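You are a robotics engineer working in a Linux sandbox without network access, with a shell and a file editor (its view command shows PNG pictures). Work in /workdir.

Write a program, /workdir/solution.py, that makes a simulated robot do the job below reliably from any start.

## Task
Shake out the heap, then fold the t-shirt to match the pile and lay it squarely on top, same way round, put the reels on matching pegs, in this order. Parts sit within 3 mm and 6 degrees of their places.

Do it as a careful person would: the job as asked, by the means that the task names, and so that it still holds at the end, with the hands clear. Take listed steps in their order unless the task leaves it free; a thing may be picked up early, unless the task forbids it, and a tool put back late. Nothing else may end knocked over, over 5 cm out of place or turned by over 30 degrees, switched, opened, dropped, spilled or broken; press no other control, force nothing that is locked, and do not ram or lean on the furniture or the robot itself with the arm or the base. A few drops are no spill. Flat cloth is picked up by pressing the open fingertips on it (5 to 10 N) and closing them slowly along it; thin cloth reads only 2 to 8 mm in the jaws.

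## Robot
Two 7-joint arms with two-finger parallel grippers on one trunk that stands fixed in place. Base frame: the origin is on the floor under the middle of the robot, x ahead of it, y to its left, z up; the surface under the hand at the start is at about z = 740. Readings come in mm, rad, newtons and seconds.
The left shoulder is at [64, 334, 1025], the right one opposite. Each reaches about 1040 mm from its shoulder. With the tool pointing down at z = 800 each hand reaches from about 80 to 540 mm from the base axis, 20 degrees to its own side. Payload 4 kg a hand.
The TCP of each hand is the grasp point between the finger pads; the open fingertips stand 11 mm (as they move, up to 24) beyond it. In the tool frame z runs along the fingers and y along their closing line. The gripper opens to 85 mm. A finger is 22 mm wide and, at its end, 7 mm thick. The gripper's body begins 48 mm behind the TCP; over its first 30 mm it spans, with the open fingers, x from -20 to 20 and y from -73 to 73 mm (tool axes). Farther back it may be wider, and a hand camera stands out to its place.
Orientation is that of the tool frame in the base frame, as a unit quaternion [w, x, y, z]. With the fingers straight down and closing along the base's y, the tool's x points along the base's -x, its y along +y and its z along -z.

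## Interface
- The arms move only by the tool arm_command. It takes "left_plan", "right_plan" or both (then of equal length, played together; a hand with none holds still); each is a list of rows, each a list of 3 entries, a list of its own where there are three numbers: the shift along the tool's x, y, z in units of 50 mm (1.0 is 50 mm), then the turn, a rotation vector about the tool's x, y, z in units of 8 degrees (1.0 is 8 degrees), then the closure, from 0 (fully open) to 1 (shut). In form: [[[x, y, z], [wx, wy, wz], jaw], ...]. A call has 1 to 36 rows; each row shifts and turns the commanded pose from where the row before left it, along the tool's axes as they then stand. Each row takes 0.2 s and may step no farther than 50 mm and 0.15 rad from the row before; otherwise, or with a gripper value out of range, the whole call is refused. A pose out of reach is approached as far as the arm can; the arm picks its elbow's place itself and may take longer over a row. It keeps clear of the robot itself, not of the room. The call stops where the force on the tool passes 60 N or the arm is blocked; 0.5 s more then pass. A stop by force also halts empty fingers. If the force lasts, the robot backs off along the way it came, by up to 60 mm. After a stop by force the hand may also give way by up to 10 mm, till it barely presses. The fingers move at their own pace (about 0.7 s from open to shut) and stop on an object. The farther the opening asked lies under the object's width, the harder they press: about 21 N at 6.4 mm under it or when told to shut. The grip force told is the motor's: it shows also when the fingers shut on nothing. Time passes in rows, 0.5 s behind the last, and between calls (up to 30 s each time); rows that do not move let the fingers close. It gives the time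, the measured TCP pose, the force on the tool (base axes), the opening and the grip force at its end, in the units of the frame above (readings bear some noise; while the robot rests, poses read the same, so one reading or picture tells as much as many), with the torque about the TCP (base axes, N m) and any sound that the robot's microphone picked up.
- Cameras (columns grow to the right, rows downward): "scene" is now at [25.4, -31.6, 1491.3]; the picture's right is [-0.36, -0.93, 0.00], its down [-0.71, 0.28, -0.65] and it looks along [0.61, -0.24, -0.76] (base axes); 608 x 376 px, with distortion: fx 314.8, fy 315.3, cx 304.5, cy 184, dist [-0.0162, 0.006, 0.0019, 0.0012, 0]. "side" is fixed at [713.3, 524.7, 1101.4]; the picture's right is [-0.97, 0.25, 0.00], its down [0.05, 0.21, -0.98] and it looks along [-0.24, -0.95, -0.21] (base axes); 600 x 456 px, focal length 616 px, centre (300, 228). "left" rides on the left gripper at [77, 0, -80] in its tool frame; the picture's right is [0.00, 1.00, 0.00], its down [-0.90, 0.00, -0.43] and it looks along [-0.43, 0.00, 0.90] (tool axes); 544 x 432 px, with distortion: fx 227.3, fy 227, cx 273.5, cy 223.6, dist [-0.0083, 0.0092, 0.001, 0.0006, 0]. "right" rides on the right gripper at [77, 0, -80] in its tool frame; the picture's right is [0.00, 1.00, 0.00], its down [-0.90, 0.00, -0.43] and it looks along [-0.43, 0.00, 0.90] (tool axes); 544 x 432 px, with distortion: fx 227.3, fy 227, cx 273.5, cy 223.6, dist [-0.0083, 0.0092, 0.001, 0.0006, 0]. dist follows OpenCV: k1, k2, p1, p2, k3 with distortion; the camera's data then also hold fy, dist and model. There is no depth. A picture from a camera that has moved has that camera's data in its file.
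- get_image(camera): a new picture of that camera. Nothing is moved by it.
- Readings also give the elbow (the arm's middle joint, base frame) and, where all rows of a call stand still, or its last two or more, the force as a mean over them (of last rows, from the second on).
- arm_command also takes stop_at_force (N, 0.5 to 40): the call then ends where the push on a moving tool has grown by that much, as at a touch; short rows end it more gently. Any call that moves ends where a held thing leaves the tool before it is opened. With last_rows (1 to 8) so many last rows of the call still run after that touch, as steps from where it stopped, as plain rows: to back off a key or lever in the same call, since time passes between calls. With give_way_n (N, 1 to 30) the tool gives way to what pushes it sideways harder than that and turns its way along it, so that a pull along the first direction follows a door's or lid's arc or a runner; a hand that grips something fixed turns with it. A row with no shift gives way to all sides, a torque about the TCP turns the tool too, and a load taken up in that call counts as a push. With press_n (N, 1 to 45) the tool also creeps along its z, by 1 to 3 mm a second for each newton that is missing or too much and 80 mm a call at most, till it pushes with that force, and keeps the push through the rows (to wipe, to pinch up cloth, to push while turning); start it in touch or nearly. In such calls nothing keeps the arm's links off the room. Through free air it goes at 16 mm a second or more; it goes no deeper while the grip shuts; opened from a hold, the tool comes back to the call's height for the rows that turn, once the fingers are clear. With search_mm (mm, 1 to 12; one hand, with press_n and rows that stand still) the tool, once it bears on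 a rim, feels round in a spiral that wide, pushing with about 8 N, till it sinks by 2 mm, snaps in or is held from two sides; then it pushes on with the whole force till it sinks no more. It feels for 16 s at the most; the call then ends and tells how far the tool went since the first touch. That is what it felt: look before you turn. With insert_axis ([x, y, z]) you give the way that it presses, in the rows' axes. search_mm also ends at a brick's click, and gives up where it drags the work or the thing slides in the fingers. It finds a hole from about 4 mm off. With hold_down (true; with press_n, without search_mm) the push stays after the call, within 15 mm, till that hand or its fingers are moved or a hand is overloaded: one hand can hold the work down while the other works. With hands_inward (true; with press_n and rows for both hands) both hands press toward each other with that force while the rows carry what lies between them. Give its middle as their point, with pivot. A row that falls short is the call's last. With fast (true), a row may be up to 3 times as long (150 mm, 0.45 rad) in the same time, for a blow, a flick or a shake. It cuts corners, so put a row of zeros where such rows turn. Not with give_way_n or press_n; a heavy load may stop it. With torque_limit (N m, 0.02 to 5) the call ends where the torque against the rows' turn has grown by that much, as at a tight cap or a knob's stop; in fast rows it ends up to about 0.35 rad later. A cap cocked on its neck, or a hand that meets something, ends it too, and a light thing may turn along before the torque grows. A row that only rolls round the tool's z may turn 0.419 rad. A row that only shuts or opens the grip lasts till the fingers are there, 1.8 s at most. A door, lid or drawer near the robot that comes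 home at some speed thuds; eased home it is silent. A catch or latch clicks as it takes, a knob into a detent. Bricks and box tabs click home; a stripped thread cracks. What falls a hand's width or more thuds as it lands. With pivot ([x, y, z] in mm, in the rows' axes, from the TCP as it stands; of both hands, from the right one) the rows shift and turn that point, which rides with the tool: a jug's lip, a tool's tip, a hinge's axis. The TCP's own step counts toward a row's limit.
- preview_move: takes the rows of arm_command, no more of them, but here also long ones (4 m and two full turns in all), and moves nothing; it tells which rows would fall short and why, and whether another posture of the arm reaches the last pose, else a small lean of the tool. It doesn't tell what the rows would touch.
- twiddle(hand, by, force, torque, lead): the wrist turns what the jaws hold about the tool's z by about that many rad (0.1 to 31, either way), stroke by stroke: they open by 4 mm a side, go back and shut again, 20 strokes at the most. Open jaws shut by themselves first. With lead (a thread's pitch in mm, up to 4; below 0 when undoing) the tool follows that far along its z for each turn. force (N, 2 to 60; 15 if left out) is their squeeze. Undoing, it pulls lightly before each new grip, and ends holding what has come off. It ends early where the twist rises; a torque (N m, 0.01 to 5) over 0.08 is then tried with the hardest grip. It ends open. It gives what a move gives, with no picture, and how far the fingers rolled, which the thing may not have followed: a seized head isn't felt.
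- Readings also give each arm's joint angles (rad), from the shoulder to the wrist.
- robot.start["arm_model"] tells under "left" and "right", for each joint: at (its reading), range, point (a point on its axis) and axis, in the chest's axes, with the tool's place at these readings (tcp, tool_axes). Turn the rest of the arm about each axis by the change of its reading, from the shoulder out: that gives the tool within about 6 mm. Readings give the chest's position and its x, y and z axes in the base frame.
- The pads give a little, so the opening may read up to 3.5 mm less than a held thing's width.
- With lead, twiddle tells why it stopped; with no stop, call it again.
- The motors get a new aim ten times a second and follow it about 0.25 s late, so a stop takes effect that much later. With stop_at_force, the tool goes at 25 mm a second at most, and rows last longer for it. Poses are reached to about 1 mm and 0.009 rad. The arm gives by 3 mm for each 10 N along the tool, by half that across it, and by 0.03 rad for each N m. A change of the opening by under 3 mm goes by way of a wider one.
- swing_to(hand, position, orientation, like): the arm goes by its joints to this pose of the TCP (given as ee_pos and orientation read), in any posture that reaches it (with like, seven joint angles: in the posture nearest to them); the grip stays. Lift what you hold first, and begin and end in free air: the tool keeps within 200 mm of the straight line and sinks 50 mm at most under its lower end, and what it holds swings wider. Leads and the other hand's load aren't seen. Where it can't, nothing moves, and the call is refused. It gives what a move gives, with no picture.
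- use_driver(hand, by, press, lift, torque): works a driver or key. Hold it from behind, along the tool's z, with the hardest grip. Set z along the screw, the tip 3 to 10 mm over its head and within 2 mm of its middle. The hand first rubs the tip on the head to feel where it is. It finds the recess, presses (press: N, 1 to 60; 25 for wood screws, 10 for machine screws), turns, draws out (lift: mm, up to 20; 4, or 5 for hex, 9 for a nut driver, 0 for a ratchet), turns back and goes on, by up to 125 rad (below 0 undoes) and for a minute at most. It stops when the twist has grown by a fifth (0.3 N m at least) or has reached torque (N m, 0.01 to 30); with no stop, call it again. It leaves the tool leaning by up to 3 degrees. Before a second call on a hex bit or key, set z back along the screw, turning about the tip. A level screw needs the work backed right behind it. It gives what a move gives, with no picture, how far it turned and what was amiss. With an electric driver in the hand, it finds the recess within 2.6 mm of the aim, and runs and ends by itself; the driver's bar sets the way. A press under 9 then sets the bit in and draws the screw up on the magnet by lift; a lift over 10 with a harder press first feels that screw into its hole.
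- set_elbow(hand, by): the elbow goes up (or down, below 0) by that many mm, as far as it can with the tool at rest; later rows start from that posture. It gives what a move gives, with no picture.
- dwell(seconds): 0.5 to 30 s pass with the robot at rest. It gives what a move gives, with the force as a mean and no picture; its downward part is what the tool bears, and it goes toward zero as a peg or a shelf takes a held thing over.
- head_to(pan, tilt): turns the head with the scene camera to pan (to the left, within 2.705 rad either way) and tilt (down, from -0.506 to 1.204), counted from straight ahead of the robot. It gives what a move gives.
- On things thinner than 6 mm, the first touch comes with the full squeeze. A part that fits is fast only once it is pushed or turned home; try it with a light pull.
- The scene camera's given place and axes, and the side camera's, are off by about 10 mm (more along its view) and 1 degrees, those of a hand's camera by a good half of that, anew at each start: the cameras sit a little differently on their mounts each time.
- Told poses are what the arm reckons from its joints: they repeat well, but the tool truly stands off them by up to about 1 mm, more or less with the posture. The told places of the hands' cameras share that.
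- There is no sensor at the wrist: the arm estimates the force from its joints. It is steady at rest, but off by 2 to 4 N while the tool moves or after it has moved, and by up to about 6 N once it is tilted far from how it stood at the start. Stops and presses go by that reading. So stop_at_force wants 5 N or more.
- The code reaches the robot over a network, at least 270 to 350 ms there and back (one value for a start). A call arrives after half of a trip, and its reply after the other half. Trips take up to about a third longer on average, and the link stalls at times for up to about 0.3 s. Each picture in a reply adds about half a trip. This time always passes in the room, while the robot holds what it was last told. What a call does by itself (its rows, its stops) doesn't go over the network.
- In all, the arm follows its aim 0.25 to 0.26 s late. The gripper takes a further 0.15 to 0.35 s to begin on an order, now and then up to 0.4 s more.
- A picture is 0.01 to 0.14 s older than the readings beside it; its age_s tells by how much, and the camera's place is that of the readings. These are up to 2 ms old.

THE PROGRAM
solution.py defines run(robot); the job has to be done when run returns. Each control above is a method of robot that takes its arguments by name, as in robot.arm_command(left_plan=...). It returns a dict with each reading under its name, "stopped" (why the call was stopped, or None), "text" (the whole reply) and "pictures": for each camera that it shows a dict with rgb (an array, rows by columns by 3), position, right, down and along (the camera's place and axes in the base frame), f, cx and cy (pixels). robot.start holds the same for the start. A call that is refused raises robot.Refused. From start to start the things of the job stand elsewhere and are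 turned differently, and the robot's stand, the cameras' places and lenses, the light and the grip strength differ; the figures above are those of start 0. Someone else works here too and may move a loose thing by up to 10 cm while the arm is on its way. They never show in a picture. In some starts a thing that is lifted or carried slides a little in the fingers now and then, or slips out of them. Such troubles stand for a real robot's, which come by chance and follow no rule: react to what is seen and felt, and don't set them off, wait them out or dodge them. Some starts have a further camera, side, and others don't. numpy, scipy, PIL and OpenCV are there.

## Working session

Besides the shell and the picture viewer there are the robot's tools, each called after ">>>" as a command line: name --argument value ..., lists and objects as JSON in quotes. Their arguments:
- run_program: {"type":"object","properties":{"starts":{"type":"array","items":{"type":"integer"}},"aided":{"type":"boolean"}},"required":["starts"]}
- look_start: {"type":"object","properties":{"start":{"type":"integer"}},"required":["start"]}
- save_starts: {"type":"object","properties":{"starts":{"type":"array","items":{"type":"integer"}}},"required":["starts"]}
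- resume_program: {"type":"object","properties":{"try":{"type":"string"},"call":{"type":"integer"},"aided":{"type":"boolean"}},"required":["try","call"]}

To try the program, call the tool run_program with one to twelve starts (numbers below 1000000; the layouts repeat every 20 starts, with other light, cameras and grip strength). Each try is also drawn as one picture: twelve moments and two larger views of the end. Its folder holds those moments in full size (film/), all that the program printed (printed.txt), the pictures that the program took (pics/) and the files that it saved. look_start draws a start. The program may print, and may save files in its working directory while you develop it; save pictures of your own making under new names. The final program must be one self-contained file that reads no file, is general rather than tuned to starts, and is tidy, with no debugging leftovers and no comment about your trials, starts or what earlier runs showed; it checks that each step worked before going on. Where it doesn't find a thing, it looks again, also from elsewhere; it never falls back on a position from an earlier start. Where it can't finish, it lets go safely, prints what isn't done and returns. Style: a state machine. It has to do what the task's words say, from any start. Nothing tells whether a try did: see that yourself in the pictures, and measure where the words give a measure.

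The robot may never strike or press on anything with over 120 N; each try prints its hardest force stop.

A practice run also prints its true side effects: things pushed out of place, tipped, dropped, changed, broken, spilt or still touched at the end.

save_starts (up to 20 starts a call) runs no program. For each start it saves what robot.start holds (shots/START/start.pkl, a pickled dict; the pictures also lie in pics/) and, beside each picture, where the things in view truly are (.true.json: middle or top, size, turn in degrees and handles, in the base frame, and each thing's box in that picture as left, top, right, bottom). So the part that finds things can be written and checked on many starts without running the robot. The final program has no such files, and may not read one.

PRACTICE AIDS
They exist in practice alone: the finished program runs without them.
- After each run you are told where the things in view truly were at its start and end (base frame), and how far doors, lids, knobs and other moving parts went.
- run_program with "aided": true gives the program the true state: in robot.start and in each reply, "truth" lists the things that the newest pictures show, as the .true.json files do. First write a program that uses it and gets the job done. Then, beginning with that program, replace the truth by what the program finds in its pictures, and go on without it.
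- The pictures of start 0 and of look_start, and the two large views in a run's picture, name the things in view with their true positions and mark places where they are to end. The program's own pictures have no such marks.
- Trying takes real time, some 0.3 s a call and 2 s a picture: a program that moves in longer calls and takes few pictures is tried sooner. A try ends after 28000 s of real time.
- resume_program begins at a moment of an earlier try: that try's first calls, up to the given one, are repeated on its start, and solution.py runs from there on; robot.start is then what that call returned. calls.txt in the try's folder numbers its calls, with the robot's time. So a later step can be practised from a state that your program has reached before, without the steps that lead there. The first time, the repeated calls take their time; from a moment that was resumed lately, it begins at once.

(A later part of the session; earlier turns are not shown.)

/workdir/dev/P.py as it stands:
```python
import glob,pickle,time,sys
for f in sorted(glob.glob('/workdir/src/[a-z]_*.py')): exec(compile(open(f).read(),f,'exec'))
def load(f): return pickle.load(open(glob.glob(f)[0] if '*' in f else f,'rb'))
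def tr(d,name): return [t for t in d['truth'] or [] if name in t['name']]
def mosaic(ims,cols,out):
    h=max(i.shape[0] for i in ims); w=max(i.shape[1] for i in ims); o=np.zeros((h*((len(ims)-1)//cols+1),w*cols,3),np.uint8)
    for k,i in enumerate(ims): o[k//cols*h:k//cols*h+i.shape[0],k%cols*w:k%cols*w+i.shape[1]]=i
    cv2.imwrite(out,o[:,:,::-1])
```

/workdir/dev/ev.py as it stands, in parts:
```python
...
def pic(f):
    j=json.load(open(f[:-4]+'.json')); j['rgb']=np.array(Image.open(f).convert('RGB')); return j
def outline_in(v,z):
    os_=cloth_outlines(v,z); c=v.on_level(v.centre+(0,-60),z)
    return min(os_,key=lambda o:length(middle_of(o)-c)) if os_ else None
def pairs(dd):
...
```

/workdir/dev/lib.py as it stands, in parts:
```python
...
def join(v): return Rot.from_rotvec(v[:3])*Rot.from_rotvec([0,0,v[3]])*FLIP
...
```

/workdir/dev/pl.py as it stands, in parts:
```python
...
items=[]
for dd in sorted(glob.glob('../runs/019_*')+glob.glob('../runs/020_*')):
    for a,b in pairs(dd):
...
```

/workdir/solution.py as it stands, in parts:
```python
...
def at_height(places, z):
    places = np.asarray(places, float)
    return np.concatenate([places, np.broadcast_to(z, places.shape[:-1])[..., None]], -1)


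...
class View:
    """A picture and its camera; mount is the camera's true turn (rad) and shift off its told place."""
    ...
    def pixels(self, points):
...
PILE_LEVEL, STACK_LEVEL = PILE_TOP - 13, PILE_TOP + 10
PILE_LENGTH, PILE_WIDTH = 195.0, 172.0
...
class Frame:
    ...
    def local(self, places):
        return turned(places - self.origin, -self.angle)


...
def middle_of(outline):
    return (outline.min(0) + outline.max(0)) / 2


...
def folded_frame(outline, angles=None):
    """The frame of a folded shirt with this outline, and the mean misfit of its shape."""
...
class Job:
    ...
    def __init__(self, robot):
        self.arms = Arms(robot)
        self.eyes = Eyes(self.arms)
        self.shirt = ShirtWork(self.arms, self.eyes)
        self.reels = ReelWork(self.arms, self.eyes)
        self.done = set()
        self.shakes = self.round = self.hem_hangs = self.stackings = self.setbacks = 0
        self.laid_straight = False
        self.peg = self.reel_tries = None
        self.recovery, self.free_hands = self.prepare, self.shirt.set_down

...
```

View /workdir/v/pl.png

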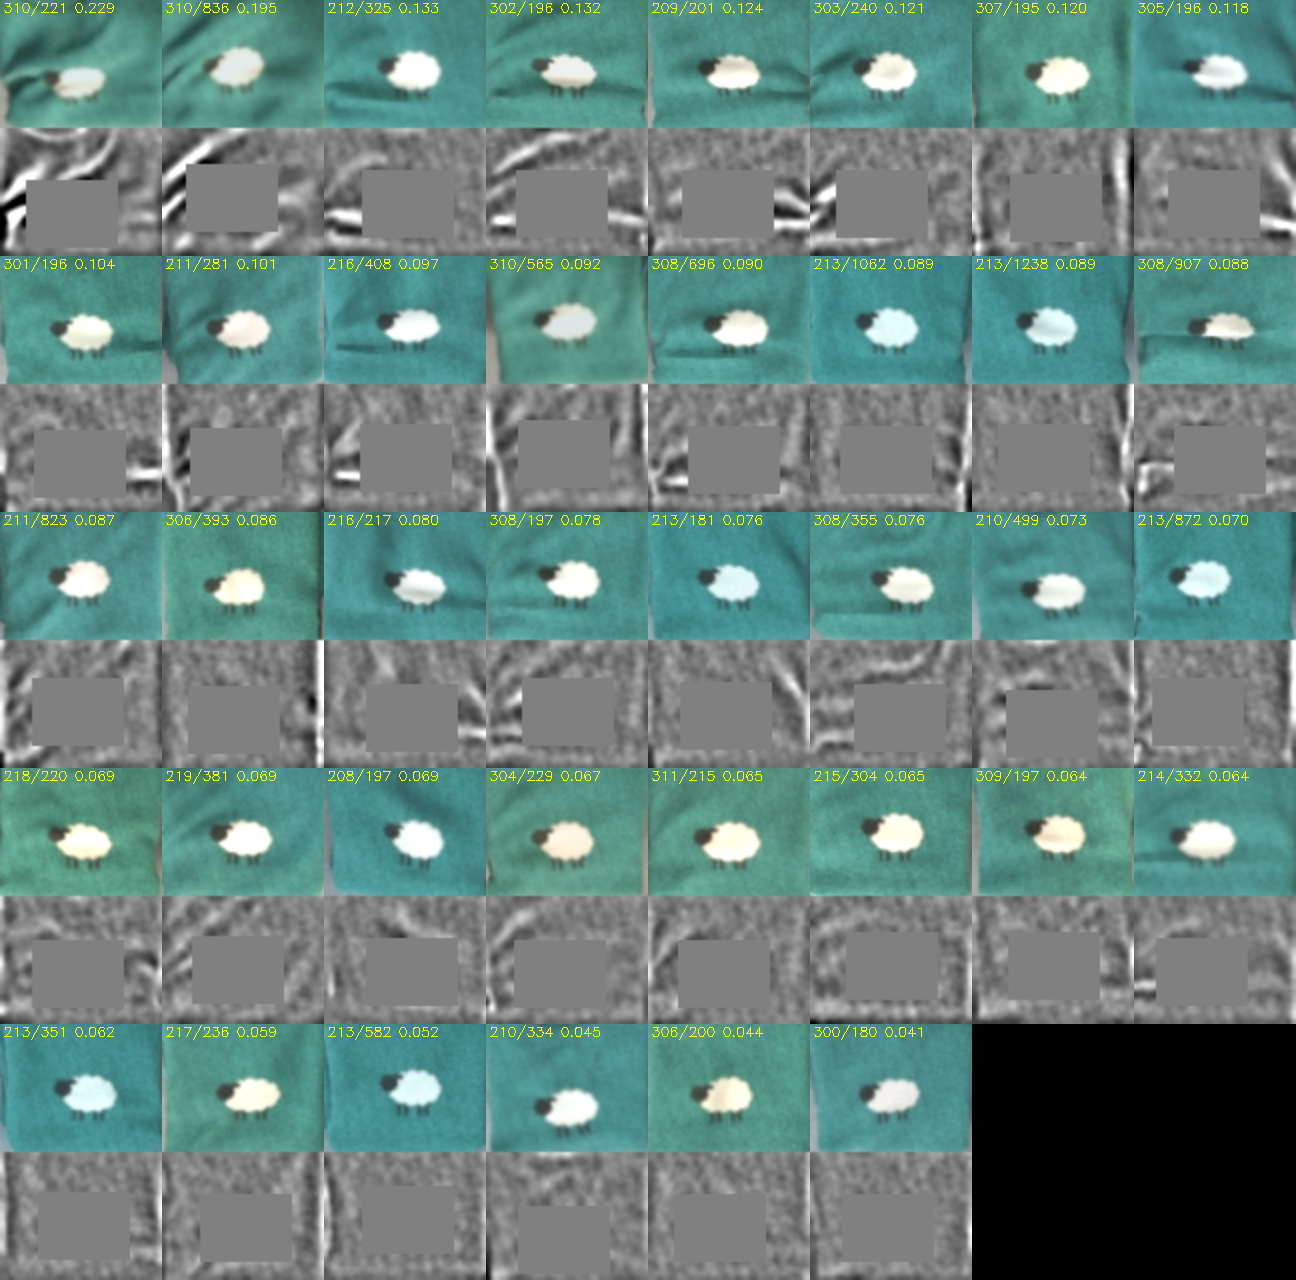

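View /workdir/runs/020_start308/film.png

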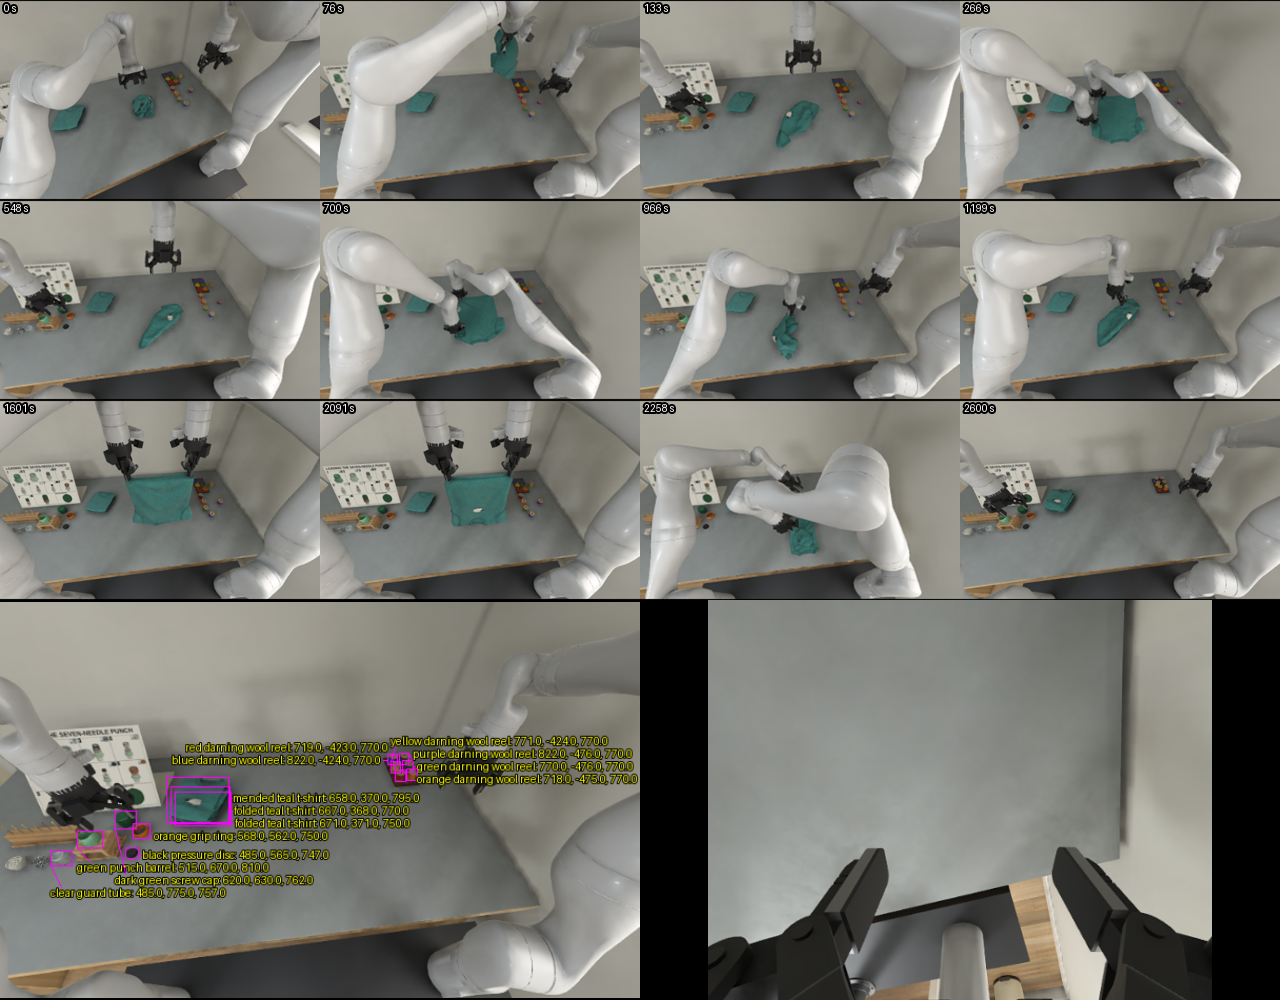

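```bash
cd /workdir/dev; python - <<'EOF'
from ev import *
ims=[]
for s in (308,310,302,305):
    dd=f'../runs/020_start{s}'; a,b=pairs(dd)[-1]
    for f in (a,b):
        v=View(pic(f)); o=outline_in(v,STACK_LEVEL); c=v.pixels(at_height(middle_of(o),STACK_LEVEL)[None])[0].astype(int)
        im=np.pad(v.rgb,((100,100),(100,100),(0,0)))[c[1]+5:c[1]+195,c[0]+5:c[0]+195]
        im=cv2.resize(im,(360,360),interpolation=cv2.INTER_CUBIC); cv2.putText(im,f'{s} '+('bare' if f==a else 'end'),(3,14),0,0.5,(255,255,0)); ims.append(im)
mosaic(ims,4,'../v/close20.png')
for dd in sorted(glob.glob('../runs/020_*')):
    a,b=pairs(dd)[-1]; bare=outline_in(View(pic(a)),PILE_LEVEL); o=outline_in(View(pic(b)),STACK_LEVEL)
    P,_=folded_frame(bare); F,_=folded_frame(o,[P.angle]); d,u=F.local(o).T
    sides=[s*u[(s*u>0)&(d>25)&(d<PILE_LENGTH-20)] for s in (1,-1)]
    print(dd[-3:],'stackings',len(pairs(dd)),'size',np.ptp(F.local(o),axis=0).round(),'pile',np.ptp(P.local(bare),axis=0).round(),'out',round(max(s.max()-np.median(s) for s in sides)))
EOF
cd ..; cmp solution.py solution_020.py && cmp solution.py runs/020_start300/solution.py && echo "solution.py is the tested file"; grep -nE "open\(|pickle|truth|imwrite|\.save|start[0-9]" solution.py; grep -n "print(" solution.py | grep -v find_print
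```

```text
300 stackings 1 size [202. 187.] pile [188. 168.] out 10
301 stackings 1 size [212. 174.] pile [196. 174.] out 4
302 stackings 1 size [207. 185.] pile [195. 176.] out 6
303 stackings 1 size [216. 199.] pile [200. 179.] out 10
304 stackings 1 size [207. 177.] pile [193. 171.] out 5
305 stackings 1 size [202. 186.] pile [195. 178.] out 9
306 stackings 2 size [207. 183.] pile [193. 172.] out 8
307 stackings 1 size [212. 189.] pile [200. 177.] out 8
308 stackings 4 size [207. 198.] pile [193. 175.] out 14
309 stackings 1 size [202. 172.] pile [187. 169.] out 9
310 stackings 3 size [211. 187.] pile [192. 170.] out 5
311 stackings 1 size [211. 191.] pile [197. 178.] out 11
solution.py is the tested file
1561:                print("Setback:", failure)
1569:            print("Not done:", ", ".join(step for step in STEPS if step not in self.done))
```

View /workdir/v/close20.png

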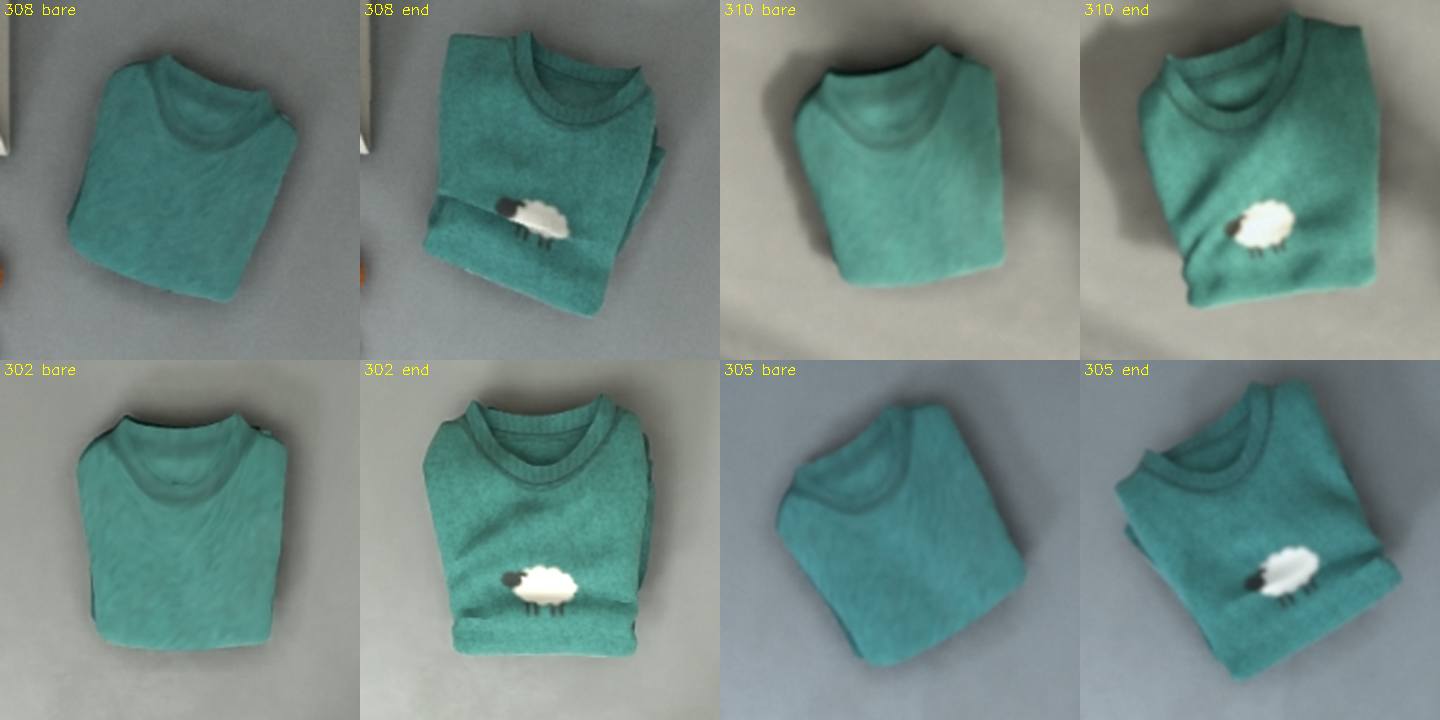

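```bash
cd /workdir/dev; python - <<'EOF'
from P import *
import os
for dd in sorted(glob.glob('../runs/01[68]_*')):
    row=[]
    for f in sorted(glob.glob(dd+'/p[0-9][0-9]_*'))[-9:]:
        d=load(f); t=tr(d,'mended')
        row.append(os.path.basename(f)[1:-4].replace('right','r').replace('left','l')+':'+(f"{t[0]['top_z']:.0f}/{t[0]['lies_open']:.2f}" if t else '-'))
    print(dd[-12:],' '.join(row))
EOF
```

```text
/016_start80 35_r_put:815/0.32 36_r_pick:815/0.32 37_r_put:815/0.32 38_r_pick:815/0.32 39_r_put:815/0.32 40_r_pick:815/0.32 41_r_put:815/0.32 42_r_check_pegs:815/0.32 43_r_check_pegs:815/0.32
/016_start81 52_r_put:819/0.28 53_r_pick:819/0.28 54_r_put:819/0.28 55_r_pick:819/0.28 56_r_put:819/0.28 57_r_pick:819/0.28 58_r_put:819/0.28 59_r_check_pegs:819/0.28 60_r_check_pegs:819/0.28
/016_start83 27_r_after:819/0.29 28_r_side:819/0.29 29_r_find_pile_again:800/0.31 30_r_find_pile_again:800/0.31 31_r_shake_by_one_tip:798/0.44 32_r_shake_by_two_tips:780/0.47 33_r_shake_by_one_tip:771/0.58 34_r_shake_by_two_tips:763/0.68 35_r_shake_by_two_tips:762/0.70
/016_start84 27_r_find_pile_again:789/0.33 28_r_shake_by_one_tip:789/0.41 29_r_shake_by_two_tips:775/0.55 30_r_shake_by_one_tip:791/0.43 31_r_shake_by_two_tips:777/0.54 32_r_shake_by_two_tips:774/0.42 33_r_shake_by_one_tip:792/0.44 34_r_shake_by_top:804/0.27 35_r_shake_by_one_tip:794/0.41
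/016_start85 38_r_put:817/0.28 39_r_pick:817/0.28 40_r_put:817/0.28 41_r_pick:817/0.28 42_r_put:817/0.28 43_r_pick:817/0.28 44_r_put:817/0.28 45_r_check_pegs:817/0.28 46_r_check_pegs:817/0.28
/016_start86 59_r_pick:819/0.27 60_r_put:819/0.27 61_r_pick:819/0.27 62_r_find_reels:819/0.27 63_r_find_reels:819/0.27 64_r_pick:819/0.27 65_r_put:819/0.27 66_r_check_pegs:819/0.27 67_r_check_pegs:819/0.27
/016_start87 50_r_put:815/0.29 51_r_pick:815/0.29 52_r_put:815/0.29 53_r_pick:815/0.29 54_r_put:815/0.29 55_r_pick:815/0.29 56_r_put:815/0.29 57_r_check_pegs:815/0.29 58_r_check_pegs:815/0.29
/016_start88 35_r_put:817/0.29 36_r_pick:817/0.29 37_r_put:817/0.29 38_r_pick:817/0.29 39_r_put:817/0.29 40_r_pick:817/0.29 41_r_put:817/0.29 42_r_check_pegs:817/0.29 43_r_check_pegs:817/0.29
/016_start90 56_r_put:815/0.28 57_r_pick:815/0.28 58_r_put:815/0.28 59_r_pick:815/0.28 60_r_put:815/0.28 61_r_pick:815/0.28 62_r_put:815/0.28 63_r_check_pegs:815/0.28 64_r_check_pegs:815/0.28
/016_start91 29_r_find_pile_again:791/0.34 30_r_shake_by_one_tip:786/0.45 31_r_shake_by_two_tips:768/0.42 32_r_shake_by_one_tip:785/0.47 33_r_shake_by_two_tips:769/0.61 34_r_shake_by_two_tips:769/0.61 35_r_shake_by_two_tips:770/0.73 36_scene_hang_by_hem:1162/0.19 37_r_hang_by_hem:767/0.89
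/016_start92 17_r_shake_by_one_tip:790/0.41 18_r_shake_by_top:794/0.31 19_r_shake_by_one_tip:803/0.37 20_r_shake_by_two_tips:766/0.71 21_scene_hang_by_hem:1158/0.18 22_r_hang_by_hem:763/0.96 23_scene_hang_by_hem:1160/0.17 24_r_hang_by_hem:785/0.34 25_r_shake_by_one_tip:781/0.45
/016_start94 30_l_find_pile_again:775/0.27 31_l_check_stack:815/0.28 32_r_after:815/0.28 33_r_side:815/0.28 34_r_find_pile_again:793/0.30 35_r_find_pile_again:793/0.30 36_r_shake_by_one_tip:788/0.40 37_r_shake_by_two_tips:770/0.51 38_r_shake_by_one_tip:795/0.40
018_start100 19_r_fold_side:776/0.72 20_r_fold_side:775/0.52 21_r_pat_sleeves:780/0.52 22_r_measure_packet:782/0.25 23_r_find_pile_again:782/0.25 24_l_find_pile_again:782/0.25 25_l_check_stack:818/0.28 26_r_after:818/0.28 27_r_side:818/0.28
018_start101 15_r_fold_side:778/0.72 16_r_fold_side:771/0.50 17_r_pat_sleeves:771/0.50 18_r_measure_packet:778/0.27 19_r_find_pile_again:778/0.27 20_l_find_pile_again:778/0.27 21_l_check_stack:814/0.28 22_r_after:814/0.28 23_r_side:814/0.28
018_start102 15_r_fold_side:782/0.70 16_r_fold_side:769/0.53 17_r_pat_sleeves:768/0.53 18_r_measure_packet:774/0.28 19_r_find_pile_again:774/0.28 20_l_find_pile_again:774/0.28 21_l_check_stack:814/0.30 22_r_after:814/0.30 23_r_side:814/0.30
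018_start103 25_r_fold_side:769/0.73 26_r_fold_side:777/0.55 27_r_pat_sleeves:772/0.55 28_r_measure_packet:782/0.28 29_r_find_pile_again:782/0.28 30_l_find_pile_again:782/0.28 31_l_check_stack:809/0.32 32_r_after:809/0.32 33_r_side:809/0.32
018_start104 20_r_fold_side:769/0.75 21_r_fold_side:777/0.53 22_r_pat_sleeves:770/0.53 23_r_measure_packet:776/0.27 24_r_find_pile_again:776/0.27 25_l_find_pile_again:776/0.27 26_l_check_stack:813/0.29 27_r_after:813/0.29 28_r_side:813/0.29
018_start105 20_r_fold_side:776/0.52 21_r_fold_side:776/0.52 22_r_pat_sleeves:775/0.52 23_r_measure_packet:777/0.26 24_r_find_pile_again:777/0.26 25_l_find_pile_again:777/0.26 26_l_check_stack:815/0.29 27_r_after:815/0.29 28_r_side:815/0.29
018_start106 15_r_fold_side:771/0.74 16_r_fold_side:771/0.55 17_r_pat_sleeves:772/0.55 18_r_measure_packet:781/0.28 19_r_find_pile_again:781/0.28 20_l_find_pile_again:781/0.28 21_l_check_stack:814/0.30 22_r_after:814/0.30 23_r_side:814/0.30
018_start107 15_r_fold_side:785/0.72 16_r_fold_side:779/0.52 17_r_pat_sleeves:776/0.52 18_r_measure_packet:780/0.26 19_r_find_pile_again:780/0.26 20_l_find_pile_again:780/0.26 21_l_check_stack:815/0.28 22_r_after:815/0.28 23_r_side:815/0.28
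018_start108 16_r_fold_side:774/0.72 17_r_fold_side:774/0.51 18_r_pat_sleeves:771/0.51 19_r_measure_packet:777/0.27 20_r_find_pile_again:777/0.27 21_l_find_pile_again:777/0.27 22_l_check_stack:816/0.30 23_r_after:816/0.30 24_r_side:816/0.30
018_start110 18_r_fold_side:782/0.72 19_r_fold_side:787/0.51 20_r_pat_sleeves:776/0.51 21_r_measure_packet:778/0.27 22_r_find_pile_again:778/0.27 23_l_find_pile_again:778/0.27 24_l_check_stack:810/0.29 25_r_after:810/0.29 26_r_side:810/0.29
018_start111 17_r_fold_side:770/0.74 18_r_fold_side:779/0.53 19_r_pat_sleeves:778/0.52 20_r_measure_packet:780/0.27 21_r_find_pile_again:780/0.27 22_l_find_pile_again:780/0.27 23_l_check_stack:817/0.30 24_r_after:817/0.30 25_r_side:817/0.30
018_start116 15_r_fold_side:783/0.71 16_r_fold_side:782/0.51 17_r_pat_sleeves:781/0.51 18_r_measure_packet:778/0.27 19_r_find_pile_again:778/0.27 20_l_find_pile_again:778/0.27 21_l_check_stack:816/0.28 22_r_after:816/0.28 23_r_side:816/0.28
```

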